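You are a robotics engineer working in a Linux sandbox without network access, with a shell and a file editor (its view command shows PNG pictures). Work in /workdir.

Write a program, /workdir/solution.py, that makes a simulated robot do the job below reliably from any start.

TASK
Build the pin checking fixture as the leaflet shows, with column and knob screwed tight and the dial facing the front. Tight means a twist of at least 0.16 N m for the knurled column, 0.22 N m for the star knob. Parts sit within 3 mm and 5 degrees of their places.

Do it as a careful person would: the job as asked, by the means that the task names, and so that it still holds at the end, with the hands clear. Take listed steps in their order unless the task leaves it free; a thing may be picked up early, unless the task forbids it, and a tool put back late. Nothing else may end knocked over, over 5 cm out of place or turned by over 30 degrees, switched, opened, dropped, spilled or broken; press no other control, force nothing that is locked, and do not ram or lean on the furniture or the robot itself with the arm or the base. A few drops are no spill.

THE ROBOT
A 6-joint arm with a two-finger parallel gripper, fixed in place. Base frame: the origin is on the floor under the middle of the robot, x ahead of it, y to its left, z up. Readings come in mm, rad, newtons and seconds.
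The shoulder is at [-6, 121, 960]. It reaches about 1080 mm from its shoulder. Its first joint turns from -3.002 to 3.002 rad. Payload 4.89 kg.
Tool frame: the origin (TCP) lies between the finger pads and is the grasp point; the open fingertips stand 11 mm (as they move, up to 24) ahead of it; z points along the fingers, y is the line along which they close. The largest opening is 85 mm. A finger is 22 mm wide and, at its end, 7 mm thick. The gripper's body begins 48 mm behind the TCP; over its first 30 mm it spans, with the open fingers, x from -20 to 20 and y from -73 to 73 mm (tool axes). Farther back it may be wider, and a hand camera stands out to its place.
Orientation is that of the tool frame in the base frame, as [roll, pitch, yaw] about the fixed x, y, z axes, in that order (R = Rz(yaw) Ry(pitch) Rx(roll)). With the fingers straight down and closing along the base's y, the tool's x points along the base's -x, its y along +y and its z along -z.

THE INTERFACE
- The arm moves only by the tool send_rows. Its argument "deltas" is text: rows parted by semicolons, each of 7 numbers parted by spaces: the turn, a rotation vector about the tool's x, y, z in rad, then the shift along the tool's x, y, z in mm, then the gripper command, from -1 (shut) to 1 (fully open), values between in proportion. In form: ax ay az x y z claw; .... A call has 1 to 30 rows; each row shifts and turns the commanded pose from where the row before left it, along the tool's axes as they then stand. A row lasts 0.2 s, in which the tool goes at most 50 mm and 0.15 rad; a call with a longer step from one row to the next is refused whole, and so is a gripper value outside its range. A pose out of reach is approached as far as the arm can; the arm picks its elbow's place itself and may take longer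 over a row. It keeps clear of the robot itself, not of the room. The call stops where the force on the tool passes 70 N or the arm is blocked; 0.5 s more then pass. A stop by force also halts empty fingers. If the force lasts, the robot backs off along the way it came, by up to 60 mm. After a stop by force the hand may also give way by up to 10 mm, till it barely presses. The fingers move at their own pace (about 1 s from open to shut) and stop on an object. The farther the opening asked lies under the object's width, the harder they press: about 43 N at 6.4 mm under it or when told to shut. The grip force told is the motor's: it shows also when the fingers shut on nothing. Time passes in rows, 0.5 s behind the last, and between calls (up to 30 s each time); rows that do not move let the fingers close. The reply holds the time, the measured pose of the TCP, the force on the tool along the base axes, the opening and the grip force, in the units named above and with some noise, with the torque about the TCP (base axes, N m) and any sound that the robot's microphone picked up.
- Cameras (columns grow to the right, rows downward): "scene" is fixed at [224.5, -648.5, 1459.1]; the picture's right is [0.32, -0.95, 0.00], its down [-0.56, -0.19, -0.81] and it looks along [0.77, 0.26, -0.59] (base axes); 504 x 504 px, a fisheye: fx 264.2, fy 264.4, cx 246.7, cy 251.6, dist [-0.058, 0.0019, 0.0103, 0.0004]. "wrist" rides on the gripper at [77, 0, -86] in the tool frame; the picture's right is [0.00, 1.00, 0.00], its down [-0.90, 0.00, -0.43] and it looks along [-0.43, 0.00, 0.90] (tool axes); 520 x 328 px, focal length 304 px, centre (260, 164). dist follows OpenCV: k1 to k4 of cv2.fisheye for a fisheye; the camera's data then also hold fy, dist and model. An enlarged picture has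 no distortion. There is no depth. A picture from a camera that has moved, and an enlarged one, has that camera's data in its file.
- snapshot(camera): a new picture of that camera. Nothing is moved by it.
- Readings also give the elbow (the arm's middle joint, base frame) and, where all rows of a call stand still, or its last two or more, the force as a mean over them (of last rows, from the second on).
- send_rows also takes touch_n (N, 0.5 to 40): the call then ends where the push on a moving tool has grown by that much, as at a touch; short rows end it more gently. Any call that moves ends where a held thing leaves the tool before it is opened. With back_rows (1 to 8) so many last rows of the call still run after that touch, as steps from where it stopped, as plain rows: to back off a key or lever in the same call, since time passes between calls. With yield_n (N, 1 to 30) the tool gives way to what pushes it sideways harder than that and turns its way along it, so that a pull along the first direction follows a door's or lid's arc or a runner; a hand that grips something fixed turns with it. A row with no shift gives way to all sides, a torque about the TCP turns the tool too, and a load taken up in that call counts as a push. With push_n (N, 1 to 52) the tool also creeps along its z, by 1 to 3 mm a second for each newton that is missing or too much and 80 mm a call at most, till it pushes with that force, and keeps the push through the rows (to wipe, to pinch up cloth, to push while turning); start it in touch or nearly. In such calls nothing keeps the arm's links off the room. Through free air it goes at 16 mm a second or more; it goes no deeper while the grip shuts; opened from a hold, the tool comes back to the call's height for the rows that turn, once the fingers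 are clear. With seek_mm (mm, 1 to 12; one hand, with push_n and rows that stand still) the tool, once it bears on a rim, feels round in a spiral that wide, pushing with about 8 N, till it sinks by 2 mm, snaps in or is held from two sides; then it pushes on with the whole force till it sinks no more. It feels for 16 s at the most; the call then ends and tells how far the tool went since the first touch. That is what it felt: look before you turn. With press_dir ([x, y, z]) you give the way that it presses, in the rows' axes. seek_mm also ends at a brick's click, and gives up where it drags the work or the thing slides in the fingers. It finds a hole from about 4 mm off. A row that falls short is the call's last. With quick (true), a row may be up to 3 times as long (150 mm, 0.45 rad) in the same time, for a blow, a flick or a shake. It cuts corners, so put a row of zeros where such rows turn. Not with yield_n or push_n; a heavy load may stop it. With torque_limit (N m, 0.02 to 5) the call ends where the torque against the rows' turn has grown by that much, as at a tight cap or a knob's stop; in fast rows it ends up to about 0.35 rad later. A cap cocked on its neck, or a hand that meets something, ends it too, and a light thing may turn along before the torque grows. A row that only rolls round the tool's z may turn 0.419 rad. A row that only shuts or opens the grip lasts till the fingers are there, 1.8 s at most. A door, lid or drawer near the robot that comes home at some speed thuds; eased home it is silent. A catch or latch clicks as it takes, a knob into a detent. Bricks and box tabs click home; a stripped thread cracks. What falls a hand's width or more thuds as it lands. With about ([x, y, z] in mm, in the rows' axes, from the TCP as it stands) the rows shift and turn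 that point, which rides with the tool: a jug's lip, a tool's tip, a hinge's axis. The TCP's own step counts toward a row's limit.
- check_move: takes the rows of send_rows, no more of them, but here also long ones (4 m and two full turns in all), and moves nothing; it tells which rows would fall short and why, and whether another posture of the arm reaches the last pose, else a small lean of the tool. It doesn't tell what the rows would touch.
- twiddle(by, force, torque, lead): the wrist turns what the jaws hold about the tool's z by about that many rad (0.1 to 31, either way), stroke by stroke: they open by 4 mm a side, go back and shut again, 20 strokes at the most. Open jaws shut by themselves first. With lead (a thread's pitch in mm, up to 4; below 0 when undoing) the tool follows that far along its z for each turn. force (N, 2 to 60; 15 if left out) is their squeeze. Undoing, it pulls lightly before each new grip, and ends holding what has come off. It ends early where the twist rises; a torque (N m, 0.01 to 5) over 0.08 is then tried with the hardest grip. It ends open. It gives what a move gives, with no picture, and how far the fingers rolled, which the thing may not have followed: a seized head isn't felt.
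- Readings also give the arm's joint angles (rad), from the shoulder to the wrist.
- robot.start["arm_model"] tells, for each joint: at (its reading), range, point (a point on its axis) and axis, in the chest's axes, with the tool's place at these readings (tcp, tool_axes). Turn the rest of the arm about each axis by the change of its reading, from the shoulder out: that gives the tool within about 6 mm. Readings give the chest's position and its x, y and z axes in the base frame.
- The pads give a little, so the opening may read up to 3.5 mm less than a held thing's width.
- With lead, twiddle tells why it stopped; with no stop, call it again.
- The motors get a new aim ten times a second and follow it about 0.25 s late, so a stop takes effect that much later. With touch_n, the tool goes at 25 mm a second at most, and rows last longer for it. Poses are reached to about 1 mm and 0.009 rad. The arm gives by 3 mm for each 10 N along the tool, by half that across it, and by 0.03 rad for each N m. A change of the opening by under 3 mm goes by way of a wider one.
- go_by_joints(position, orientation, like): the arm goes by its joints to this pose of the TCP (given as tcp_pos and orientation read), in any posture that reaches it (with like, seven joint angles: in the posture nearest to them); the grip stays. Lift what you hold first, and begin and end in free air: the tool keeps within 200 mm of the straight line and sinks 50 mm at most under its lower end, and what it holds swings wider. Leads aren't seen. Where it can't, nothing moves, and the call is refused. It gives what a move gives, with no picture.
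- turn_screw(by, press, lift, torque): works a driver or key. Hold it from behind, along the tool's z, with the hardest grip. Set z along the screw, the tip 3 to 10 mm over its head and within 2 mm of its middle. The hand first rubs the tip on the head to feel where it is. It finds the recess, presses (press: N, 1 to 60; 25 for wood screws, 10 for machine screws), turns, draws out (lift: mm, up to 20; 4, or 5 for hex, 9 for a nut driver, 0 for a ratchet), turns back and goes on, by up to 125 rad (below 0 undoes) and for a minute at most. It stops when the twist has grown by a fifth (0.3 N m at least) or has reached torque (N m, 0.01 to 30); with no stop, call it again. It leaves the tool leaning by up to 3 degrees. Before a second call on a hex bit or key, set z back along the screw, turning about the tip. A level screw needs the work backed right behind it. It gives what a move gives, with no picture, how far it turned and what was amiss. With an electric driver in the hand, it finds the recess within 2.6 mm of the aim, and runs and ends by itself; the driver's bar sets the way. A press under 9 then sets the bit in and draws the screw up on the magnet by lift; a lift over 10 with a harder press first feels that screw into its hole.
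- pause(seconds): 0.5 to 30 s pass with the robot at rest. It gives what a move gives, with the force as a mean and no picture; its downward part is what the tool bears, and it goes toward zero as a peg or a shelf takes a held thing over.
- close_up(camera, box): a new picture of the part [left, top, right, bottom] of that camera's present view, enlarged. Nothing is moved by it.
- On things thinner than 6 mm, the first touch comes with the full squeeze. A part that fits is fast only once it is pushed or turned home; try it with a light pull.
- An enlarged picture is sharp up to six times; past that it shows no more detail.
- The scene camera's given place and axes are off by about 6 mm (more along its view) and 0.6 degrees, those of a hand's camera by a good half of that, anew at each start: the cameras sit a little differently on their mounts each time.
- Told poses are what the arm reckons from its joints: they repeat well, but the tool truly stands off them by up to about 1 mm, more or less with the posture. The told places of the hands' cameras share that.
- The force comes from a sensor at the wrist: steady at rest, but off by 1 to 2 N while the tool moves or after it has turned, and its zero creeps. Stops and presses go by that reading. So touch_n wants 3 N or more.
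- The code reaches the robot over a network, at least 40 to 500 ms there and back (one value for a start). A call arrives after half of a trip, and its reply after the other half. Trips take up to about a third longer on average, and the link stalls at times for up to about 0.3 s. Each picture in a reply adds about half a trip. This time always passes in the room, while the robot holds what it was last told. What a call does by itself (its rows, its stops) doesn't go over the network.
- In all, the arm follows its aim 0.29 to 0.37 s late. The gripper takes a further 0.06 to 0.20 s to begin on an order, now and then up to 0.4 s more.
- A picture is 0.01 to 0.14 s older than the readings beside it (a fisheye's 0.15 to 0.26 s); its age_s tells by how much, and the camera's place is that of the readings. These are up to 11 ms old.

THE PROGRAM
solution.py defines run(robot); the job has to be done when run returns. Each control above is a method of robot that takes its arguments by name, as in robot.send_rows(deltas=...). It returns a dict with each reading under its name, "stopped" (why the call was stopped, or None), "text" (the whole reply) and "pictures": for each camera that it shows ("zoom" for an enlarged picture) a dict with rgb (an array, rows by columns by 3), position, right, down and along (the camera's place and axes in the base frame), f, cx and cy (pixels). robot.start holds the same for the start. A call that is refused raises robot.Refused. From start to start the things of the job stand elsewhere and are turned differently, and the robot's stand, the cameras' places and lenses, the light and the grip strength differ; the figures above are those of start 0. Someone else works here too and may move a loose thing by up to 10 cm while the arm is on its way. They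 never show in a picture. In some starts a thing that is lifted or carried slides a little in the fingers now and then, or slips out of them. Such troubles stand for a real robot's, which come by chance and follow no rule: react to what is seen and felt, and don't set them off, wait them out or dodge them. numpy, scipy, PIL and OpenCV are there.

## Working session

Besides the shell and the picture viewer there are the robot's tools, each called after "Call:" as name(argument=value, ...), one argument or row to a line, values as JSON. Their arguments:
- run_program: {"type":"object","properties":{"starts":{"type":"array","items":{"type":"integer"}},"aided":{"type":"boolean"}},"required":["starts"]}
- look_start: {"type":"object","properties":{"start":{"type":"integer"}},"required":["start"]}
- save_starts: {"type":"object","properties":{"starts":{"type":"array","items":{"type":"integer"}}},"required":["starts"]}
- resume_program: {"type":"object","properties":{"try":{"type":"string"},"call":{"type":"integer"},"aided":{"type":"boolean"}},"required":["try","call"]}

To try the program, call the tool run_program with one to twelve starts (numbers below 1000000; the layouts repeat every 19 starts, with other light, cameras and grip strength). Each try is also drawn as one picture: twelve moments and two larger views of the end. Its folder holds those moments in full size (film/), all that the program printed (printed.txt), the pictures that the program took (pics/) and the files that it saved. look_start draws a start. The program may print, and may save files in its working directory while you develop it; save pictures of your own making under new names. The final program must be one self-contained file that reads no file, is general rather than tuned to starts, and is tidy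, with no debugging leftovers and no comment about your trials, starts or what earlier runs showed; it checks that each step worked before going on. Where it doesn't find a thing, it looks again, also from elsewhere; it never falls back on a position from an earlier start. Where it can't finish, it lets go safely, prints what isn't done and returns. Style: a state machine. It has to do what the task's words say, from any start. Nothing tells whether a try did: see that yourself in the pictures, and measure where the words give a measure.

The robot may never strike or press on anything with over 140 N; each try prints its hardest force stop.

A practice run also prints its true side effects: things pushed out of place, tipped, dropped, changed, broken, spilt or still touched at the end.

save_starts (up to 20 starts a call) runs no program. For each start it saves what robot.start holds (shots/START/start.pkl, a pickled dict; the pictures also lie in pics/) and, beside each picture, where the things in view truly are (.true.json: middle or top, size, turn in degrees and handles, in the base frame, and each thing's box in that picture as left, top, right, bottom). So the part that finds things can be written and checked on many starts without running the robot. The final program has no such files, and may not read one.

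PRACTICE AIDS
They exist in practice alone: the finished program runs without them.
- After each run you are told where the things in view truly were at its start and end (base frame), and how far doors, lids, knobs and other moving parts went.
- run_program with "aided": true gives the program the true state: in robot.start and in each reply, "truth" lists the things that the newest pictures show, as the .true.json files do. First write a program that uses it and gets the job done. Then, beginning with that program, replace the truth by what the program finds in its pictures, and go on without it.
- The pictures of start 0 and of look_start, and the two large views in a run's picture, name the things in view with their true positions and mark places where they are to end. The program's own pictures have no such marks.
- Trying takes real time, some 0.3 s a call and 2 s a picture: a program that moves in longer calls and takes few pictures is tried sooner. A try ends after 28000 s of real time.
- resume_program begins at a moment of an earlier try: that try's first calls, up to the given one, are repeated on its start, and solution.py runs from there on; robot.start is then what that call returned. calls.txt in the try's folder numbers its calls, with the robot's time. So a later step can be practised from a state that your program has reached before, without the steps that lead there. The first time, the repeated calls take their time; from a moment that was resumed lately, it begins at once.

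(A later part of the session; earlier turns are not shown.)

```bash
cd /workdir; cat src/d_world.py
```

```text
# ---------------------------------------------------------------- what lies where

class World:
    """The things on the bench, and how they are found in pictures."""

    def __init__(self):
        def thing(name, kind, seat=None):
            return Thing(name, KINDS[kind], seat)

        self.base, self.block, self.cradle, self.leaflet = (thing(n, n) for n in ('base', 'block', 'cradle', 'leaflet'))
        self.parts = [
            thing('left vee block', 'vee', shift(-17, -38, 18)),
            thing('right vee block', 'vee', shift(17, -38, 18)),
            thing('end stop', 'stop', shift(-32.5, -38, 11.5)),
            thing('reference pin', 'pin', shift(0, -38, 45.3) @ turn(y=QUARTER)),
            thing('knurled column', 'column', shift(0, 20, 24)),
            thing('guide rod', 'rod', shift(0, 52, 8)),
            thing('height sleeve', 'sleeve', shift(0, 20, 54)),
            thing('gauge arm', 'arm', shift(0, 6.8, 74)),
            thing('thick washer', 'washer', shift(0, 20, 88)),
            thing('star knob', 'knob', shift(0, 20, 97)),
            thing('brass bush', 'bush', shift(0, -38, 76)),
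            thing('dial gauge', 'dial', shift(0, -38, 129.3)),
        ]
        self.named = {part.name: part for part in self.parts}
        for name, host, mouth in (('gauge arm', 'guide rod', (0, 0, 85)), ('brass bush', 'gauge arm', (0, -45, 14)),
                                  ('dial gauge', 'brass bush', (0, 0, 22))):
            self.named[name].host, self.named[name].mouth = self.named[host], mouth
        self.things = [self.base, self.block, self.cradle, self.leaflet] + self.parts
        for name, holder, place in (('guide rod', self.block, shift(-80, 0, 6)),
                                    ('reference pin', self.cradle, shift(z=23.4) @ turn(y=QUARTER))):
            self.named[name].carrier, self.named[name].place = holder, place
        self.grid = np.stack(np.meshgrid(np.arange(200, 1200, 5.0), np.arange(-500, 900, 5.0), [BENCH],
                                         indexing='ij'), -1)[:, :, 0]
        self.bare = np.zeros(self.grid.shape[:2], bool)
        self.on_bench, self.clutter = np.ones_like(self.bare), np.zeros_like(self.bare)
        self.border = None

    def bodies(self, *without):
        return [thing.body for thing in self.things if thing.pose is not None and thing not in without]

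    def sightings(self, views, paint, height=0.0):
        """For each cell of the grid, raised to a height over the bench: how many of the views show a paint there."""
        return sum((view.shows(pixels) & view.painted(paint, pixels)).astype(np.float32)
                   for view in views for pixels in [view.project(self.grid + height * UP)])

    def map_bench(self, views):
        """Notes where the views show bare bench; the bench's border is drawn round that."""
        self.bare |= self.sightings(views, 'bare') > 0
        solid = cv2.morphologyEx(self.bare.view(np.uint8), cv2.MORPH_OPEN, np.ones((7, 7)))
        _, labels, stats, _ = cv2.connectedComponentsWithStats(solid)
        top = labels == 1 + stats[1:, cv2.CC_STAT_AREA].argmax()
        self.border = cv2.convexHull(self.grid[top][:, :2].astype(np.float32))

    def inside_border(self, point):
        """How far a point lies inside the bench's border."""
        return cv2.pointPolygonTest(self.border, (float(point[0]), float(point[1])), True)

    def gap(self, points, enough, without):
        """The least distance of the points from the known things, or `enough` if it is more than that."""
        low, high = points.min(0), points.max(0)
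        gap = enough
        for shape, pose in self.bodies(*without):
            middle = apply(pose, shape.middle)
            if norm(middle - np.clip(middle, low, high)) < shape.radius + enough:
                gap = min(gap, shape.gap(apply(inverse(pose), points), enough))
        return gap

    def cells(self, points):
        places = np.round((points[:, :2] - self.grid[0, 0, :2]) / 5).astype(int)
        return tuple(np.clip(places, 0, np.array(self.bare.shape) - 1).T)

    def footprints(self, bodies):
        mask = np.zeros(self.bare.shape, np.uint8)
        for shape, pose in bodies:
            cv2.fillConvexPoly(mask, cv2.convexHull(np.c_[self.cells(apply(pose, shape.points))[::-1]].astype(np.int32)), 1)
        return mask

    def mark_clutter(self):
        """Notes the patches of the bench that are neither bare nor beside a known thing."""
        top = np.zeros(self.bare.shape, np.uint8)
        cv2.fillConvexPoly(top, np.c_[self.cells(self.border[:, 0])[::-1]].astype(np.int32), 1)
        self.on_bench = top.view(bool)
        explained = cv2.dilate(self.footprints(self.bodies()), np.ones((5, 5))).view(bool)
        rest = self.on_bench & ~self.bare & ~explained
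        self.clutter = cv2.morphologyEx(rest.view(np.uint8), cv2.MORPH_OPEN, np.ones((4, 4))).view(bool)

    def risk(self, points):
        """A cost for points that hang low over clutter, whose height isn't known."""
        heights = points[self.clutter[self.cells(points)], 2]
        return 6 * max(0.0, 1 - (heights.min() - BENCH) / 130) if len(heights) else 0.0

    def free_spots(self, part):
        """A few roomy places on the bench, within easy reach and not where the part is."""
        free = self.on_bench & ~self.clutter & ~self.footprints(self.bodies()).view(bool)
        room = 5 * cv2.distanceTransform(free.view(np.uint8), cv2.DIST_L2, 5)
        radius = np.hypot(self.grid[..., 0] - SHOULDER[0], self.grid[..., 1])
        score = np.minimum(room, 130) - np.maximum(abs(radius - 570) - 90, 0) / 2
        score[room < part.kind.shape.radius + 15] = -math.inf
        spots = []
        while len(spots) < 3 and score.max() > -math.inf:
            spots.append(self.grid[np.unravel_index(score.argmax(), score.shape)])
            score[np.linalg.norm(self.grid - spots[-1], axis=2) < 70] = -math.inf
        return spots

    def share_hidden(self, thing, eye):
        points = apply(thing.pose, thing.kind.shape.cloud[::9])
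        hidden = np.zeros(len(points), bool)
        for shape, pose in self.bodies(thing):
            hidden |= shape.covers(apply(inverse(pose), points), apply(inverse(pose), eye), 0)
        return hidden.mean()

    def riders(self, thing):
        return [part for part in self.parts if part.carrier is thing]

    def fit(self, thing, views, spread, pose=None):
        """Fits a thing, with all that rides on it, to the views: near a pose, or near where it is thought to be."""
        pose = thing.pose if pose is None else pose
        riders = self.riders(thing)
        return max((match(thing.kind.shape, start, views, self.bodies(thing, *riders), spread,
                          riders=[(rider.kind.shape, start @ rider.place) for rider in riders])
                    for start in [pose] + [pose @ double for double in thing.kind.doubles]),
                   key=lambda found: found.support)

    def heights_near(self, point, thing):
        """The heights of the flat tops near a point on which the thing could rest."""
        heights = {BENCH}
        for shape, pose in self.bodies(thing, self.leaflet) if thing.kind.grips else ():
            if shape.radius > 50 and shape.distance(apply(inverse(pose), [point]))[0] < 30:
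                heights |= {round(apply(pose, piece)[:, 2].max()) for piece in shape.groups[0]}
        return heights

    def could_rest(self, thing, pose):
        """Whether the thing would be borne there, without lying inside another."""
        cloud = apply(pose, thing.kind.shape.cloud)
        foot = np.r_[apply(pose, thing.kind.shape.middle)[:2], cloud[:, 2].min()]
        borne = foot[2] < BENCH + 3 and self.inside_border(foot) > -10
        for shape, other in self.bodies(thing, *self.riders(thing)):
            local = inverse(other)
            if (shape.distance(apply(local, cloud)) < -4).mean() > 0.08:
                return False
            borne |= shape.distance(apply(local, [foot]))[0] < 3
        return borne

    def judge(self, thing, pose, views, spread):
        """Fits the thing near a pose; the match's support is lessened where the paint is wrong."""
        others = self.bodies(thing)
        found = self.fit(thing, views, spread, pose)
        if found.support > 0.4:
            enough = 0.25 if thing.kind.paint == 'steel' else 0.55
            found.support *= min(1.0, paint_share(thing.kind, found.pose, views, others) / enough)
        return found

    def candidates(self, thing, views, rests):
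        """Poses that the thing's paint suggests in the views, the likeliest first."""
        found = []
        others = self.bodies(thing)
        taken = [t.middle for t in self.things if t is not thing and t.pose is not None
                 and t.kind.paint == thing.kind.paint]
        for view in views:
            for blob in blobs(view, thing.kind.paint, others):
                pixel = np.argwhere(blob).mean(0)[::-1]
                spot = view.at_height(pixel, BENCH + 10)
                if self.inside_border(spot) < -40 or any(
                        norm(view.project(middle) - pixel) < 6 * view.focal / norm(spot - view.eye) for middle in taken):
                    continue
                for rest, height in itertools.product(rests, self.heights_near(spot, thing)):
                    found += [g for g in guesses(thing.kind, rest, height, view, blob)]
        return [pose for _, pose in sorted(found, key=lambda f: -f[0])]

    def doubt(self, thing, pose):
        """How much a find counts less: for each time that it misled, and for lying in what was clutter before."""
        middle = apply(pose, thing.kind.shape.middle)
        cluttered = thing.last_rest is not None and self.clutter[self.cells(middle[None])][0]
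        return 0.2 * (cluttered + sum(norm(middle - lead) < 8 for lead in thing.false_leads))

    def search(self, thing, views, rests):
        """Looks for a thing anywhere in the views, and notes its pose if it is there."""
        shape, best, tried = thing.kind.shape, Match(None), []
        spread = level(4 + shape.radius / 7, 9)
        for pose in [thing.last_rest] * (thing.last_rest is not None) + self.candidates(thing, views, rests):
            marks = apply(pose, [shape.low, shape.high])
            if any(abs(marks - old).max() < 4 for old in tried):
                continue
            tried.append(marks)
            found = self.judge(thing, pose, views, spread)
            found.support -= self.doubt(thing, found.pose)
            if found.support > best.support and found.seen > 0.35:
                if pose is thing.last_rest or self.could_rest(thing, found.pose):
                    best = found
            if best.support > 0.9 or len(tried) >= 24:
                break
        if best.support > 0.6:
            thing.pose = best.pose
        return best

    def search_each(self, thing, views):
        """Like search, but by single views: for use while the views don't agree yet."""
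        found = max((self.search(thing, [view], thing.kind.rests[:1]) for view in views),
                    key=lambda f: f.support * f.seen)
        thing.pose = found.pose if found.support > 0.5 else None

    def find_leaflet(self, views):
        """Finds the leaflet by its leaning front, which faces the robot: white, with bare bench before its foot."""
        foot, _, ridge = self.leaflet.kind.shape.points[:3]
        ends = [foot - [0, 12, 0], *(foot + np.outer(np.linspace(0.1, 0.8, 8) ** 2, ridge - foot))]
        layers = [self.sightings(views, 'white', z) - 3 * self.sightings(views, 'bare', z) for _, _, z in ends]
        layers[0] *= -1
        best, pose = -math.inf, None
        for angle in np.arange(-135, -44, 2) * DEGREE:
            score = 0
            for end, layer in zip(ends, layers):
                line = apply(turn(z=angle), np.linspace(end, end * [-1, 1, 1], 85))
                kernel = np.zeros((101, 101), np.float32)
                kernel[tuple(np.round(line[:, :2] / 5 + 50).astype(int).T)] = 1
                score += cv2.filter2D(layer, -1, kernel / kernel.sum(), borderType=cv2.BORDER_CONSTANT)
            if score.max() > best:
                best, pose = score.max(), shift(*self.grid[np.unravel_index(score.argmax(), score.shape)]) @ turn(z=angle)
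        found = self.fit(self.leaflet, views, level(20, 3), pose)
        self.leaflet.pose = found.pose if found.support > 0.3 else None

    def find_all(self, views):
        self.find_leaflet(views)
        for thing in sorted(self.things, key=lambda t: (t.kind.paint == 'steel', -t.kind.shape.radius)):
            if thing.place is None and thing is not self.leaflet:
                self.search(thing, views, thing.kind.rests[:1])
        self.mark_clutter()

    def refresh(self, view, wanted):
        """Follows up the things that have been moved, and looks for those that are missing."""
        for thing in self.things:
            if thing.carrier is not None or thing is self.leaflet:
                continue
            if thing.pose is not None:
                if not view.shows(view.project(thing.middle), 20):
                    continue
                found = self.judge(thing, thing.pose, [view], level(4, 5))
                if found.support > 0.55 or found.seen < 0.5:
                    if thing is wanted and found.support > 0.55:
                        thing.pose = found.pose
                    continue
                gone = thing is wanted or view.paints['bare'][view.silhouette(thing.kind.shape.pieces, thing.pose)].mean() > 0.4
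                if not gone:
                    continue
                thing.lose()
            self.search(thing, [view], thing.kind.rests if thing is wanted else thing.kind.rests[:1])

    def neighbours(self, part):
        """The (gap, part) pairs of the other loose parts within a hand's room of a part, the nearest first."""
        cloud = apply(part.pose, part.kind.shape.cloud)
        gaps = [(other.kind.shape.gap(apply(inverse(other.pose), cloud), 40), other) for other in self.parts
                if other is not part and other.carrier is None and other.pose is not None]
        return sorted((pair for pair in gaps if pair[0] < 40), key=lambda pair: pair[0])

    def play(self, part):
        """The level shift by which the part's host stands off its own seat, where the two meet."""
        if not part.host:
            return np.zeros(3)
        return (apply(part.host.pose, part.mouth) - apply(self.base.pose @ part.host.seat, part.mouth)) * [1, 1, 0]

    def engaged(self, part):
        """Whether the part is on or in its place, though not necessarily home."""
        offset = part.pose[:3, 3] - (self.base.pose @ part.seat)[:3, 3]
        return norm(offset[:2]) < 5 and offset[2] < max(part.kind.entry - 4, 2)

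    def misfit(self, part, pose):
        """How far a pose is from the part's seat, in mm and in degrees."""
        offset = inverse(self.base.pose @ part.seat) @ pose
        angle = math.acos(min(1.0, abs(offset[2, 2]) if part.kind is KINDS['pin'] else offset[2, 2]))
        if part.kind.sides in (1, 2):
            angle = math.hypot(angle, wrap(heading(offset) * part.kind.sides) / part.kind.sides)
        return norm(apply(offset, part.kind.shape.middle) - part.kind.shape.middle), angle / DEGREE

    def measure(self, part, views):
        """Fits a part that was left in the fixture; where it was left, or stuck higher up."""
        best = Match(part.pose)
        spread = (2.5, 2.5, 3.5, 0.04, 0.04, 0.55 if part.kind.sides == 6 else 0.1)
        for height in range(0, int(part.kind.entry) + 4, 6):
            found = match(part.kind.shape, shift(z=height) @ part.pose, views, self.bodies(part), spread)
            if found.support > best.support + 0.1 * bool(height):
                best = found
            if best.support > 0.7:
                break
        return best
```

```bash
cd /workdir; cat src/e_arm.py src/f_plan.py
```

```text
# ---------------------------------------------------------------- the arm

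SHOULDER = np.array([60.0, 0.0, 960.0])
UPPER_ARM, FOREARM, WRIST_OFFSET, WRIST_LINK, HAND_LENGTH = 425.0, 392.0, 134.0, 100.0, 242.0
OPEN = 85
LEAST_TURN = 0.009


def bearing_of(point):
    return math.atan2(point[1] - SHOULDER[1], point[0] - SHOULDER[0])


class Trouble(Exception):
    """A step didn't go as planned."""


class Posture:
    """How the arm stands, with its elbow up, for a pose of the tool."""

    def __init__(self, pose):
        self.pose = pose
        pointing = pose[:3, 2]
        self.wrist = pose[:3, 3] - HAND_LENGTH * pointing
        x, y, _ = self.wrist - SHOULDER
        self.swing = math.atan2(y, x) - math.asin(min(1.0, WRIST_OFFSET / math.hypot(x, y)))
        self.outward = np.array([math.cos(self.swing), math.sin(self.swing), 0])
        self.sideways = np.array([-math.sin(self.swing), math.cos(self.swing), 0])
        along_link = self.sideways @ pose[:3, :2]
        self.roll = math.atan2(along_link[0], along_link[1])
        link = pose[:3, :2] @ [-math.cos(self.roll), math.sin(self.roll)]
        self.knuckle = self.wrist - WRIST_LINK * link
        out, up = (self.knuckle - SHOULDER) @ self.outward, self.knuckle[2] - SHOULDER[2]
        self.span = max(math.hypot(out, up), 1.0)
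        cosine = (UPPER_ARM ** 2 + self.span ** 2 - FOREARM ** 2) / (2 * UPPER_ARM * self.span)
        self.shoulder_angle = math.atan2(out, up) - math.acos(np.clip(cosine, -1, 1))

    @property
    def slack(self):
        """About how many mm the tool is inside what the arm reaches without coming near the robot's body."""
        farthest_back = np.interp(self.swing, [0.1, 0.25], [-0.62, -0.3])
        return min(806 - self.span, self.span - 153, (self.shoulder_angle - farthest_back) * 300)

    @property
    def reachable(self):
        return self.slack > 0 and abs(self.roll) < 2.98

    @property
    def links(self):
        """Centres of balls, 60 mm in radius, that hold the wrist and the forearm."""
        elbow = SHOULDER + UPPER_ARM * (math.sin(self.shoulder_angle) * self.outward + math.cos(self.shoulder_angle) * UP)
        forearm = np.linspace(self.knuckle - WRIST_OFFSET * self.sideways, elbow, 6)
        return np.vstack([self.wrist, self.wrist + 50 * self.pose[:3, 2], self.knuckle, forearm])

    @property
    def polar(self):
        """The TCP's bearing, radius and height, the tool's lean outward and sideways, and its roll."""
        x, y, _ = self.pose[:3, 3] - SHOULDER
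        bearing = math.atan2(y, x)
        lean = (turn(z=-bearing) @ self.pose)[:2, 2]
        return np.array([bearing, math.hypot(x, y), self.pose[2, 3], *lean, self.roll])

    @classmethod
    def at(cls, polar):
        bearing, radius, height, outward, sideways, roll = polar
        lean = math.hypot(outward, sideways)
        tip = np.array([sideways, -outward]) * math.asin(lean) / max(lean, 1e-9)
        pose = shift(*SHOULDER[:2]) @ turn(z=bearing) @ shift(radius, 0, height) @ turn(*tip) @ DOWN
        return cls(pose @ turn(z=roll - cls(pose).roll))


def steps_between(start, end, length, angle=0.13):
    """Poses along the straight way from start to end, at most a length and an angle apart."""
    way, vector = end[:3, 3] - start[:3, 3], turn_vector(inverse(start) @ end)
    count = max(1, math.ceil(norm(way) / length), math.ceil(norm(vector) / angle))
    return [shift(*way * k / count) @ start @ turn(*vector * k / count) for k in range(1, count + 1)]


class Arm:
    """The robot's controls, by poses in the base frame, and its newest readings."""

    def __init__(self, robot):
        self.robot = robot
        self.opening = OPEN
        self.note(robot.start)

    def note(self, reply):
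        self.reply = reply
        self.pose = shift(*reply['tcp_pos'])
        self.pose[:3, :3] = Rotation.from_euler('xyz', reply['orientation']).as_matrix()
        self.width = reply['width']
        return reply

    @property
    def height(self):
        return self.pose[2, 3]

    @property
    def twist(self):
        """The torque against a turn of the tool about its z."""
        return -float(self.pose[:3, 2] @ self.reply['wrist_torque'])

    def follow(self, poses, rests=1, **options):
        """Goes through the poses, a row for each, and returns why it was stopped, if it was.
        The robot rounds each row's numbers, so the next row makes up for that."""
        aim, rows = self.pose, []
        for pose in poses + poses[-1:] * rests:
            step = inverse(aim) @ pose
            vector, way = turn_vector(step).round(3), step[:3, 3].round(1)
            aim = aim @ shift(*way) @ turn(*vector)
            rows.append(' '.join(f'{value:.3f}' for value in (*vector, *way, 2 * self.opening / OPEN - 1)))
        for first in range(0, len(rows), 30):
            if self.note(self.robot.send_rows(deltas=';'.join(rows[first:first + 30]), **options))['stopped']:
                break
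        return self.reply['stopped']

    def glide(self, goal, pace=20, tip=(0, 0, 0), **options):
        """Goes straight to a pose, at `pace` mm a row. The arm moves in whole mm and in whole least turns along
        the base's axes; of such moves, that one is taken which brings the tool's point `tip` nearest its place."""
        vector = np.round(turn_vector(goal @ inverse(self.pose)) / LEAST_TURN) * LEAST_TURN
        turned = shift(*self.pose[:3, 3]) @ turn(*vector) @ shift(*-self.pose[:3, 3]) @ self.pose
        end = shift(*np.round(apply(goal, tip) - apply(turned, tip))) @ turned
        return self.follow(steps_between(self.pose, end, pace), **options)

    def move_by(self, way, pace, **options):
        return self.glide(shift(*way) @ self.pose, pace, **options)

    def miss(self, goal):
        """How far the tool is from a pose, in mm, with each degree counted as one more."""
        return norm(goal[:3, 3] - self.pose[:3, 3]) + norm(turn_vector(inverse(goal) @ self.pose)) / DEGREE

    def set_opening(self, opening, rests=0):
        self.opening = float(np.clip(opening, 0, OPEN))
        self.follow([self.pose], rests)


# ---------------------------------------------------------------- planning

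CRUISE = BENCH + 175    # on longer ways, the hand and its load stay above this


@dataclass
class Plan:
    """How a part is to be held and where it is to go."""
    hold: np.ndarray        # the tool's pose in the part's frame
    width: float
    opening: float          # of the fingers on the way in
    goal: np.ndarray        # the part's pose there: in the base's frame if it is to be fitted
    fitting: bool


@functools.lru_cache(maxsize=None)
def hand_cloud(width):
    return np.vstack([shape.cloud for shape in hand(width)])


@functools.lru_cache(maxsize=None)
def holds(kind):
    """All poses of the tool in a part's frame at which the pads bear on it; with the width and a cost of each."""
    found = []
    for rank, grip in enumerate(kind.grips):
        patch, reach = np.insert(grip.patch, 1, 0, axis=1), finger_reach(grip.width)
        usual = None
        for lean, slide, less in itertools.product(all_round(24), (0, -4, 4, -8, 8), (0, -3, 1.5, 3, 5, 7.5, 11, 16, 22)):
            tool = turn(y=lean) @ shift(slide, 0, grip.depth - less - reach)
            x, _, z = apply(inverse(tool), patch).T
            bearing = np.clip((reach - z - 1.5) / 3, 0, 1) @ ((abs(x) < 10) & (z > reach - 34))
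            usual = usual or bearing
            if bearing >= 0.2 * usual:
                cost = 2 * rank + 10 * max(0.0, 1 - bearing / usual) + abs(slide) / 4 + abs(less) / 6
                found += [(frame @ tool, grip.width, cost) for frame in grip.frames]
    return [np.array(column) for column in zip(*found)]


def lean_of(tools):
    return np.arccos(np.clip(-tools[..., 2, 2], -1, 1))


def backed_off(tool, shape, pose):
    """The pose of the tool, drawn back along its z, at which the fingertips are well clear of a body."""
    nearest = apply(inverse(tool) @ pose, shape.points)[:, 2].min()
    return tool @ shift(z=min(-70.0, nearest - 55))


class Planner:
    """Chooses holds, places, viewpoints and ways that keep clear of all things on the bench."""

    def __init__(self, world, camera):
        self.world, self.camera = world, camera

    def crowding(self, tool, opening, without=(), load=None, least=0.5, wanted=6.0):
        """A cost that grows as the hand nears anything; infinite where it would touch, or can't get there."""
        posture = Posture(tool)
        if not posture.reachable:
            return math.inf
        cloud = apply(tool, hand_cloud(round(opening)))
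        if cloud[:, 2].min() < BENCH + 0.9 or posture.links[:, 2].min() < BENCH + 110:
            return math.inf
        if load:
            cloud = np.vstack([cloud, apply(tool @ load.place, load.kind.shape.cloud)])
            without = (*without, load)
        gap = min(self.world.gap(cloud, wanted, without), self.world.gap(posture.links, 60 + wanted, without) - 60)
        if gap < least:
            return math.inf
        return 10 * (1 - gap / wanted) ** 2 + self.world.risk(cloud) + 3 * max(0.0, 1 - posture.slack / 25)

    def way_in(self, part, pose, tool, width, openings, least, wanted):
        """The cost of bringing the hand round a part at a pose (or away from it), and the best opening for that."""
        shape = part.kind.shape
        cost = self.crowding(tool, width, [part], None, least, wanted)
        if cost == math.inf or shape.gap(apply(inverse(pose) @ tool, hand_cloud(round(width + 3))), 1) < 0.4:
            return math.inf, None
        back = backed_off(tool, shape, pose)
        choices = []
        for opening in openings:
            way = [tool, tool @ shift(z=-15), tool @ shift(z=-35), back]
            worst = max(self.crowding(pose, opening, [part], None, least, wanted) for pose in way)
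            choices.append((worst + len(choices), opening))
            if choices[-1][0] < len(choices):
                break
        worst, opening = min(choices)
        return max(cost, worst), opening

    def plan(self, part, goals, lean, least):
        """The best way to bring a part to one of the (cost, pose) goals, with the hand leaning there by at most
        `lean` degrees: hold, width, opening and goal. `least` is the room that the hand needs where it picks."""
        tools, widths, costs = holds(part.kind)
        picking = lean_of(part.pose @ tools)
        placing = np.array([lean_of(pose @ tools) for _, pose in goals])
        priors = costs + 6 * picking + 12 * placing + np.array([cost for cost, _ in goals])[:, None]
        priors[(placing > lean * DEGREE) | (picking > 62 * DEGREE)] = math.inf
        picks, places, best, lowest = {}, {}, None, math.inf
        order = np.argsort(priors, axis=None)[:np.isfinite(priors).sum()]
        for g, k in zip(*np.unravel_index(order, priors.shape)):
            if priors[g, k] >= lowest - 0.5 or len(picks) + len(places) > 5000:
                break
            if k not in picks:
                openings = [min(OPEN, widths[k] + more) for more in (16, 8)]
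                picks[k] = self.way_in(part, part.pose, part.pose @ tools[k], widths[k], openings, least, 5)
            if priors[g, k] + picks[k][0] >= lowest:
                continue
            goal = goals[g][1]
            key = (goal @ tools[k] * [100, 100, 100, 2]).round().astype(int).tobytes()
            if key not in places:
                places[key] = self.way_in(part, goal, goal @ tools[k], widths[k], [widths[k] + 7], 0.5, 2.5)[0]
                if not Posture(shift(z=part.kind.entry + 25) @ goal @ tools[k]).reachable:
                    places[key] = math.inf
            rolls = sum(max(0.0, abs(Posture(pose @ tools[k]).roll) - 1.5) for pose in (part.pose, goal))
            total = priors[g, k] + picks[k][0] + places[key] + rolls
            if total < lowest:
                best, lowest = (tools[k], widths[k], picks[k][1], goal), total
        return best

    def seats(self, part):
        """The (cost, pose) goals at which a part may be fitted. The dial can be turned once it is in."""
        seat = self.world.base.pose @ part.seat
        if part.kind is KINDS['dial']:
            return [(bool(angle) * 8 + abs(angle), seat @ turn(z=angle)) for angle in all_round(24)]
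        twins = [turn(z=angle) for angle in all_round(part.kind.sides or 24)]
        if part.kind is KINDS['pin']:
            return [(0, shift(z=6) @ seat @ twin @ flip) for twin in twins for flip in (np.eye(4), DOWN)]
        return [(0, seat @ twin) for twin in twins]

    def plan_fitting(self, part):
        found = self.plan(part, self.seats(part), part.kind.lean, 2.0)
        return found and Plan(*found[:3], inverse(self.world.base.pose) @ found[3], True)

    def free_places(self, part):
        """For each way in which a part can rest, the usual one first: its (cost, pose) goals on free spots."""
        spots = self.world.free_spots(part)
        for rest in part.kind.rests if spots else ():
            middle = apply(rest, part.kind.shape.middle) * [1, 1, 0]
            yield [(k / 2, shift(*spot) @ turn(z=angle) @ shift(*-middle) @ rest)
                   for k, spot in enumerate(spots) for angle in all_round(8)]

    def plan_moving(self, part):
        for goals in self.free_places(part):
            found = self.plan(part, goals, 62, 0.5)
            if found:
                return Plan(*found, False)
        return None

    def plan_putting_away(self, part, width):
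        """A plan that sets the held part down on a free spot."""
        hold, spins = inverse(part.place), [turn(z=angle) for angle in all_round(1 if part.kind.sides else 24)]
        for goals in self.free_places(part):
            choices = [(cost + 12 * lean_of(pose @ spin @ hold), pose @ spin) for cost, pose in goals for spin in spins]
            for _, goal in sorted(choices, key=lambda choice: choice[0])[:48]:
                if lean_of(goal @ hold) < 70 * DEGREE and self.crowding(shift(z=3) @ goal @ hold, width + 7, [part]) < math.inf:
                    return Plan(hold, width, width + 7, goal, False)
        return None

    def vantage(self, thing, point, distance, azimuth, opening, load=None):
        """A pose of the tool from which the camera sees a point from a distance, if it can along an azimuth."""
        aim = apply(self.camera.mount, [0, 0, distance])
        options = sorted((2 * abs(offset) + abs(tilt) / 10, offset, tilt)
                         for offset in all_round(12) for tilt in (0, 12, -12, 24, 36))
        best, lowest = None, math.inf
        for cost, offset, tilt in options:
            if cost >= lowest:
                break
            tool = shift(*point) @ turn(z=azimuth + offset) @ turn(y=-tilt * DEGREE) @ DOWN @ shift(*-aim)
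            cost += self.crowding(tool, opening, load=load, least=10, wanted=25)
            if cost < lowest and thing and thing.pose is not None:
                cost += 6 * self.world.share_hidden(thing, (tool @ self.camera.mount)[:3, 3])
            if cost < lowest:
                best, lowest = tool, cost
        if best is None:
            raise Trouble('there is no place to look from')
        return best

    def route(self, start, goal, opening, load):
        """Poses that lead from start to goal, over the top of everything unless the way is short."""
        a, b = Posture(start).polar, Posture(goal).polar
        hang = 30 if load is None else max(30, np.linalg.norm(apply(load.place, load.kind.shape.points), axis=1).max())
        short = norm(start[:3, 3] - goal[:3, 3]) < 130 or min(a[2], b[2]) > CRUISE + hang
        ways = [[a, b]] if short else []
        for more, radius in ((0, 1200), (0, 680), (70, 680), (140, 560)):
            tops = [np.r_[p[:2], max(p[2], CRUISE + hang + more), p[3:]] for p in (a, b)]
            inner = [np.r_[p[0], min(p[1], radius), p[2:]] for p in tops]
            ways.append([a, tops[0], inner[0], inner[1], tops[1], b])
        best, lowest = None, math.inf
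        for way in ways:
            poses = self.along(way)
            cost = sum(min(50.0, self.crowding(pose, opening, load=load, wanted=15)) for pose in poses[:-1])
            if cost < lowest:
                best, lowest = poses, cost
            if cost < 8:
                break
        return [pose for pair in zip([start] + best[:-1], best[:-1] + [goal]) for pose in steps_between(*pair, 46, 0.145)]

    @staticmethod
    def within_reach(polar):
        """The pose at polar coordinates, drawn in or out to where the arm reaches."""
        polar = polar.copy()
        posture = Posture.at(polar)
        while posture.slack < 5 and abs(polar[1] - 560) > 8:
            polar[1] += 8 * np.sign(560 - polar[1])
            posture = Posture.at(polar)
        return posture.pose

    def along(self, way):
        """Poses between the polar corners of a way."""
        poses = []
        for a, b in zip(way, way[1:]):
            bearing, radius, height, outward, sideways, roll = b - a
            length = norm([bearing * max(a[1], b[1]), radius, height])
            count = math.ceil(max(length / 40, norm([abs(roll) + abs(bearing), 1.4 * outward, 1.4 * sideways]) / 0.135))
            poses += [self.within_reach(polar) for polar in np.linspace(a, b, count + 1)[1:]]
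        return poses or [Posture.at(way[-1]).pose]
```

```bash
cd /workdir; cat src/g_job.py src/z_dev.py
```

```text
# ---------------------------------------------------------------- the job

STATIONS = [(450, -10, -10), (450, 420, -10), (570, 420, 5), (720, 420, 14), (720, -10, 14), (570, -10, 5)]
TILES = [[0, 0, 325, 205], [195, 0, 520, 205]]
LOOKOUTS = [(x, y, BENCH) for x, side in ((400, 1), (650, -1), (900, 1)) for y in (-220, 150, 520)[::side]]
PROBES = [np.array([x, y, 0]) for x in range(-2, 3) for y in range(-2, 3) if abs(x * y) < 4]
PITCH = 1.25
LOBE = 60 * DEGREE
PATIENCE = 8    # how often a state may be entered for the same part


class Job:
    """The state machine. Each state is a method that returns the next one, or raises Trouble."""

    def __init__(self, robot):
        self.robot = robot
        self.arm = Arm(robot)
        self.camera = Camera(robot.start['pictures']['wrist'], self.arm.pose)
        self.world = World()
        self.planner = Planner(self.world, self.camera)
        self.overview = []
        self.part = self.plan = None
        self.calibrated = False
        self.shaken = False     # whether something has fallen since the fixture was last inspected
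        self.visits = collections.Counter()

    def run(self):
        state = self.survey
        while state:
            self.visits[state.__name__, self.part] += 1
            if self.visits[state.__name__, self.part] > PATIENCE:
                state = self.finish
            try:
                state = state()
            except (Trouble, self.robot.Refused) as trouble:
                print(f'{self.part.name if self.part else "bench"}, {state.__name__}: {trouble}')
                state = None if state == self.finish else self.recover

    # ---- moving and looking

    def travel(self, goal):
        stopped = self.arm.follow(self.planner.route(self.arm.pose, goal, self.arm.opening, self.load))
        if stopped or self.arm.miss(goal) > 12:
            raise Trouble(f'the arm did not get there ({stopped or "it fell short"})')

    def picture(self, box=None):
        if box is None:
            picture = self.robot.snapshot(camera='wrist')['pictures']['wrist']
        else:
            picture = self.robot.close_up(camera='wrist', box=box)['pictures']['zoom']
        return View(self.camera, picture, self.arm.pose, self.arm.width)

    def close_up(self, *things):
        points = np.vstack([apply(thing.pose, thing.kind.shape.points) for thing in things])
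        return self.picture(self.camera.box_round(points, self.arm.pose))

    def face(self, thing, distance, azimuth, point=None):
        point = thing.middle if point is None else point
        self.travel(self.planner.vantage(thing, point, distance, azimuth, self.arm.opening, self.load))

    def sight_base(self, views, spread, weight=1.0):
        base = self.world.base
        found = self.world.fit(base, views, spread)
        self.trace('base', found)
        if found.support < 0.5:
            base.lose()
            raise Trouble('the base is not where it was')
        base.pose = blend(base.pose, found.pose, weight)

    # ---- the part in the hand

    @property
    def load(self):
        return self.part if self.part and self.part.carrier is self.arm else None

    @property
    def holding(self):
        return self.arm.width > self.plan.width - 5

    @property
    def pads(self):
        """The frame between the pads, in the tool's."""
        return shift(z=finger_reach(self.plan.width) - 8)

    def fit_load(self, view, along, across, degrees):
        """Fits the held part, letting it lie somewhat farther along the fingers, across them, or turned."""
        spread = (across, 0.7, along, 0.008, degrees * DEGREE, 0.01)
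        return match(*self.part.body, [view], self.world.bodies(self.part), spread, self.arm.pose @ self.pads)

    def check_load(self):
        """Checks that the part is still held, and follows it up if it has slid in the fingers."""
        if not self.holding:
            raise Trouble('it has slipped out of the fingers')
        view = self.close_up(self.part)
        still = self.fit_load(view, 0.3, 0.7, 0.5)
        self.trace('load', still)
        slid = max((self.fit_load(view, along, 0.3, degrees) for along, degrees in ((5, 3), (14, 15))),
                   key=lambda found: found.support)
        self.trace('load', slid)
        if max(still.support, slid.support) < 0.45:
            raise Trouble('it is not seen as it should lie in the fingers')
        if slid.support > still.support + 0.1:
            self.part.pose = slid.pose

    def target(self):
        """The pose of the tool at which the held part is at its goal."""
        goal = self.plan.goal
        if self.plan.fitting:
            goal = shift(*self.world.play(self.part)) @ self.world.base.pose @ goal
        return goal @ inverse(self.part.place)

    def height_to_go(self):
        return self.arm.height - self.target()[2, 3]

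    def hover(self, height):
        """Brings the lower end of the held part to a height straight above its goal."""
        target, points = self.target(), apply(self.part.place, self.part.kind.shape.points)
        heights = apply(target, points)[:, 2]
        tip = points[heights < heights.min() + 0.5].mean(0)
        for _ in range(2):
            self.arm.glide(shift(z=height) @ target, 4, tip)
        self.trace('hover', target)

    def insert(self, enough):
        """Lowers the held part to within `enough` of its seat. Where it catches, it is tried a little to each side."""
        arm = self.arm
        self.hover(min(self.part.kind.entry + 3, self.height_to_go() + 1))
        lowest, spots = math.inf, []
        for force in [5] * 22 + [8] * 10:
            arm.move_by((0, 0, -self.height_to_go() - 3), 0.8, touch_n=force)
            self.trace('touch', self.target())
            if not self.holding:
                raise Trouble('it has slipped out of the fingers')
            height = self.height_to_go()
            if height < enough:
                return
            if height < lowest - 1.5 or not spots:
                lowest, spots = height, self.spots_to_try(height < self.part.kind.entry - 4)
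            spot = spots.pop(0)
            arm.move_by((0, 0, max(spot[2] - arm.height, 1)), 3)
            arm.move_by((spot - arm.pose[:3, 3]) * [1, 1, 0], 3)
        raise Trouble('it does not go in')

    def spots_to_try(self, engaged):
        """Places for the TCP just above and beside where it is: first toward the seat, the way it is pushed,
        and along the pads, where the hold is least well known."""
        arm = self.arm
        lead = np.array(arm.reply['wrist_force']) / 6 if engaged else self.target()[:3, 3] - arm.pose[:3, 3]
        lead = np.clip(lead, -1, 1) * [1, 1, 0]
        probes = [probe for probe in PROBES if 0 < norm(probe) < (1.5 if engaged else 3)]
        probes.sort(key=lambda probe: norm(probe - lead) + 0.5 * abs((probe - lead) @ arm.pose[:3, 1]))
        return [arm.pose[:3, 3] + probe + 2 * UP for probe in probes]

    def let_go(self):
        arm, part = self.arm, self.part
        part.put(part.pose)
        arm.set_opening(max(self.plan.width + 7, arm.width), 2)
        clear = backed_off(arm.pose, part.kind.shape, part.pose)
        arm.glide(arm.pose @ shift(z=-12), 4)
        arm.glide(clear, 15)
        arm.set_opening(OPEN)

    # ---- states

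    def survey(self):
        """Looks over the whole bench."""
        self.arm.set_opening(OPEN)
        self.overview = []
        for x, y, tilt in STATIONS:
            self.travel(shift(x, y, BENCH + 370) @ turn(y=-tilt * DEGREE) @ DOWN)
            self.overview += [self.picture(tile) for tile in TILES]
        self.camera.learn_tint(self.overview)
        self.world.map_bench(self.overview)
        return self.calibrate

    def calibrate(self):
        """Learns from views of the base how the camera sits; then finds all else in the survey's pictures."""
        world, base = self.world, self.world.base
        world.search_each(base, self.overview)
        if base.pose is None:
            raise Trouble('the base is not seen')
        world.find_leaflet(self.overview)
        views = []
        for height, rolls in ((215, (-2.1, 0, 2.1)), (135, (2.1, 0, -2.1))):
            for roll in rolls:
                over = shift(*base.middle[:2], BENCH + height) @ DOWN
                self.travel(self.planner.within_reach(np.r_[Posture(over).polar[:5], roll]))
                views.append(self.close_up(base))
        fit = calibrate(self.camera, base, views)
        self.trace('calibration', fit)
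        if fit < 0.7:
            self.camera.correction = np.eye(4)
            raise Trouble('the views of the base do not agree')
        self.calibrated = True
        world.map_bench(views)
        world.find_all(self.overview)
        return self.choose

    def choose(self):
        """Takes up the leaflet's next part."""
        world = self.world
        if world.base.pose is None:
            return self.hunt
        left = [part for part in world.parts if part.carrier is not world.base]
        if self.shaken or not left:
            return self.inspect
        self.part = left[0]
        if self.part.pose is None:
            return self.hunt
        return self.prepare if world.engaged(self.part) else self.locate

    def hunt(self):
        """Looks for the base or the part, whichever is missing: round where it was, then all over the bench."""
        world = self.world
        thing = world.base if world.base.pose is None else self.part.carrier or self.part
        turned = self.visits['hunt', self.part] - 1
        looks = [(point, 0.7 * turned * (-1) ** turned) for point in LOOKOUTS]
        if thing.last_seen is not None:
            looks = [((*thing.last_seen[:2], BENCH), angle + turned) for angle in (0, 2, -2)] + looks
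        for point, angle in looks:
            self.face(None, 340, bearing_of(point) + angle, point)
            world.refresh(self.picture(), thing)
            if thing.pose is not None:
                return self.choose
        raise Trouble(f'the {thing.name} is not found')

    def locate(self):
        """Sees where the part is now, and what is round it."""
        part = self.part
        self.face(part, 330, bearing_of(part.middle))
        self.world.refresh(self.picture(), part.carrier or part)
        return self.prepare if part.pose is not None and self.world.base.pose is not None else self.choose

    def prepare(self):
        """Plans to fit the part; or first to move it to a better place, or to move a part that is in its way."""
        part, planner = self.part, self.planner
        near = self.world.neighbours(part)
        in_the_way = [other for gap, other in near if gap < 3 and other.middle[2] > part.middle[2] + 5
                      and apply(other.pose, other.kind.shape.points)[:, 2].min() > BENCH + 5]
        self.plan = None if in_the_way else planner.plan_fitting(part) or planner.plan_moving(part)
        for other in in_the_way or [other for _, other in near]:
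            if not self.plan:
                self.part, self.plan = other, planner.plan_moving(other)
        if not self.plan:
            part.false_leads.append(part.middle)
            part.lose()
            raise Trouble('there is no way to grip it')
        return self.aim

    def aim(self):
        """Measures the part closely from two sides, ending over it."""
        part, shape = self.part, self.part.kind.shape
        over = backed_off(part.pose @ self.plan.hold, shape, part.pose)
        self.face(part, 190 + shape.radius, heading(over @ DOWN) + math.copysign(QUARTER, Posture(over).roll))
        views = [self.close_up(part)]
        self.travel(over)
        views.append(self.close_up(part))
        found = self.world.fit(part, views, level(4, 6, 1.5))
        self.trace('aim', found)
        if min(support([(shape, found.pose)], [view], self.world.bodies(part))[0] for view in views) < 0.5:
            part.false_leads.append(part.middle)
            part.lose()
            raise Trouble('it is not where it was seen')
        as_planned = angle_between(found.pose[:3, 1], part.pose[:3, 1]) < 20 * DEGREE
        part.pose = found.pose
        return self.grip if as_planned else self.prepare

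    def grip(self):
        arm, part, plan = self.arm, self.part, self.plan
        tool = part.pose @ plan.hold
        arm.set_opening(plan.opening, 2)
        arm.glide(backed_off(tool, part.kind.shape, part.pose) @ shift(z=25))
        stopped = arm.glide(tool, 3, touch_n=7)
        if arm.miss(tool) > 4:
            raise Trouble(f'the hand met something on the way in ({stopped})')
        arm.set_opening(0, 2)
        self.trace('grip', tool)
        if not plan.width - 5 < arm.width < plan.width + 2.5:
            raise Trouble(f'the fingers shut to {arm.width:.0f} mm, not to {plan.width:.0f} mm')
        offset = inverse(arm.pose @ self.pads) @ tool @ self.pads
        squared = shift(offset[0, 3], 0, offset[2, 3]) @ turn(y=turn_vector(offset)[1])
        part.put(arm.pose @ self.pads @ squared @ inverse(plan.hold @ self.pads), arm)
        found = self.fit_load(self.close_up(part), 0.3, 3, 0.5)
        self.trace('load', found)
        if found.support < 0.45:
            raise Trouble('it is not seen as it should lie in the fingers')
        seen = shift(x=(inverse(arm.pose) @ found.pose - part.place)[0, 3]) @ part.place
        part.place = blend(part.place, seen, 0.5)
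        return self.lift

    def lift(self):
        """Lifts the part clear; or, if it is in its place already and only sits amiss, goes on to set it right."""
        arm, part, plan = self.arm, self.part, self.plan
        engaged = self.world.engaged(part)
        if engaged and plan.fitting:
            return self.screw if part.kind.torque else self.seat
        arm.move_by((0, 0, 26 + engaged * part.kind.entry), 4)
        if not self.holding:
            raise Trouble('it has slipped out of the fingers')
        return self.carry if plan.fitting else self.set_down

    def carry(self):
        """Brings the part over its seat, checking on the way where the base is and how the part is held."""
        entry = self.part.kind.entry
        lowest = apply(self.world.base.pose @ self.plan.goal, self.part.kind.shape.points)[:, 2].min()
        high = shift(z=max(entry + 30, BENCH + 135 - lowest)) @ self.target()
        self.travel(self.planner.within_reach(Posture(high).polar))
        self.sight_base([self.picture()], level(4, 2, 0.3), 0.2)
        self.arm.glide(shift(z=entry + 16) @ self.target(), 10)
        self.check_load()
        self.sight_base([self.picture()], level(1.2, 0.6, 0.3), 0.5)
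        return self.screw if self.part.kind.torque else self.seat

    def seat(self):
        self.insert(3)
        self.check_load()
        return self.release if self.height_to_go() < 3.5 else self.seat

    def screw(self):
        """Sets the part on its thread and runs it down till the twist begins to rise."""
        arm, part = self.arm, self.part
        if self.load and self.height_to_go() > part.kind.entry - 3:
            self.insert(part.kind.entry - 3)
        part.put(self.world.base.pose @ self.plan.goal)
        for _ in range(4):
            stopped = arm.note(self.robot.twiddle(by=31, lead=PITCH, force=20, torque=0.07))['stopped']
            self.trace('twiddle', self.world.base.pose @ self.plan.goal @ self.plan.hold)
            if stopped:
                break
        arm.opening = arm.width
        return self.tighten

    def tighten(self):
        """Turns the part on in small steps, reading the twist at rest after each, till it is well over what is asked."""
        arm, asked = self.arm, self.part.kind.torque
        arm.glide(arm.pose @ turn(z=-round(Posture(arm.pose).roll / LOBE) * LOBE))
        slack, twist = arm.twist, 0.0
        arm.set_opening(0, 2)
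        for _ in range(22):
            arm.follow([arm.pose @ turn(z=3 * LEAST_TURN * row) for row in (1, 2, 3)], 2)
            twist = max(twist, arm.twist - slack)
            self.trace('twist', round(arm.twist - slack, 2))
            if twist > asked + 0.11:
                break
        return self.release if twist > asked + 0.04 else self.screw

    def release(self):
        self.let_go()
        return self.verify

    def set_down(self):
        arm = self.arm
        self.travel(shift(z=60) @ self.target())
        self.check_load()
        arm.glide(shift(z=8) @ self.target(), 4, touch_n=7)
        arm.move_by((0, 0, -self.height_to_go() - 12), 0.8, touch_n=4)
        self.trace('set down', self.target())
        self.part.put(self.plan.goal if self.holding else self.part.pose)
        self.let_go()
        return self.choose

    def judge_fit(self, part, views):
        """Notes how a part sits in the fixture. If it sits amiss, it counts as loose again."""
        found = self.world.measure(part, views)
        distance, degrees = self.world.misfit(part, found.pose)
        self.trace('verify', found, part, 'misfit %.1f mm %.1f deg' % (distance, degrees))
        if found.support < 0.45 and found.seen > 0.25:
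            print(f'{part.name}: it is not seen in its place')
            part.lose()
        elif distance > 2.7 or degrees > 4.5:
            print(f'{part.name}: it sits {distance:.1f} mm and {degrees:.1f} degrees off its place')
            part.put(found.pose)
        else:
            part.put(found.pose, self.world.base)

    def verify(self):
        """Checks from two sides that the part sits in its seat."""
        world, part = self.world, self.part
        part.put(shift(*world.play(part)) @ world.base.pose @ self.plan.goal, world.base)
        views, azimuth = [], heading(self.arm.pose @ DOWN)
        for offset in (0, math.copysign(QUARTER, Posture(self.arm.pose).roll)):
            self.face(part, 200, azimuth + offset)
            views.append(self.close_up(part, world.base))
        self.sight_base(views, level(1.5, 1, 1))
        for thing in [world.named['gauge arm']] * (part.kind is KINDS['knob']) + [part]:
            self.judge_fit(thing, views)
        return self.choose

    def inspect(self):
        """Checks all fitted parts from three sides."""
        world, views = self.world, []
        for angle in (-1.9, 0, 1.9):
            self.face(None, 260, bearing_of(world.base.middle) + angle, world.base.middle + 45 * UP)
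            views.append(self.close_up(world.base, *world.riders(world.base)))
        self.sight_base(views, level(3, 2, 1))
        for part in world.riders(world.base):
            self.judge_fit(part, views)
        self.shaken = False
        return self.finish if len(world.riders(world.base)) == len(world.parts) else self.choose

    def recover(self):
        """Gets the hand free and empty, so that the step can be begun anew."""
        arm, part = self.arm, self.part
        if self.load and not self.holding:
            part.lose()
            self.shaken = True
        if self.load:
            arm.move_by((0, 0, max(BENCH + 190 - arm.height, 0)), 4, touch_n=20)
            self.plan = self.planner.plan_putting_away(part, self.plan.width) or self.plan
            return self.finish if self.plan.fitting else self.set_down
        arm.set_opening(max(arm.opening, arm.width + 7), 2)
        if arm.height < BENCH + 190:
            arm.glide(arm.pose @ shift(z=-60), 5, touch_n=20)
        arm.set_opening(OPEN)
        return self.choose if self.calibrated else self.survey

    def finish(self):
        """Leaves the hand empty and clear, and tells what is left undone."""
        arm, world = self.arm, self.world
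        left = [part.name for part in world.parts if part.carrier is not world.base]
        print('Not done: ' + ', '.join(left) if left else 'The fixture is built.')
        if self.load and self.holding:
            for spot in world.free_spots(self.part)[:1]:
                self.travel(shift(*(spot - arm.pose[:3, 3]) * [1, 1, 0]) @ arm.pose)
            arm.move_by((0, 0, BENCH - arm.height), 2, touch_n=5)
            self.let_go()
        self.travel(self.planner.within_reach(Posture(shift(z=max(BENCH + 300 - arm.height, 0)) @ arm.pose).polar))
        return None


def run(robot):
    Job(robot).run()cat: src/z_dev.py: No such file or directory
```

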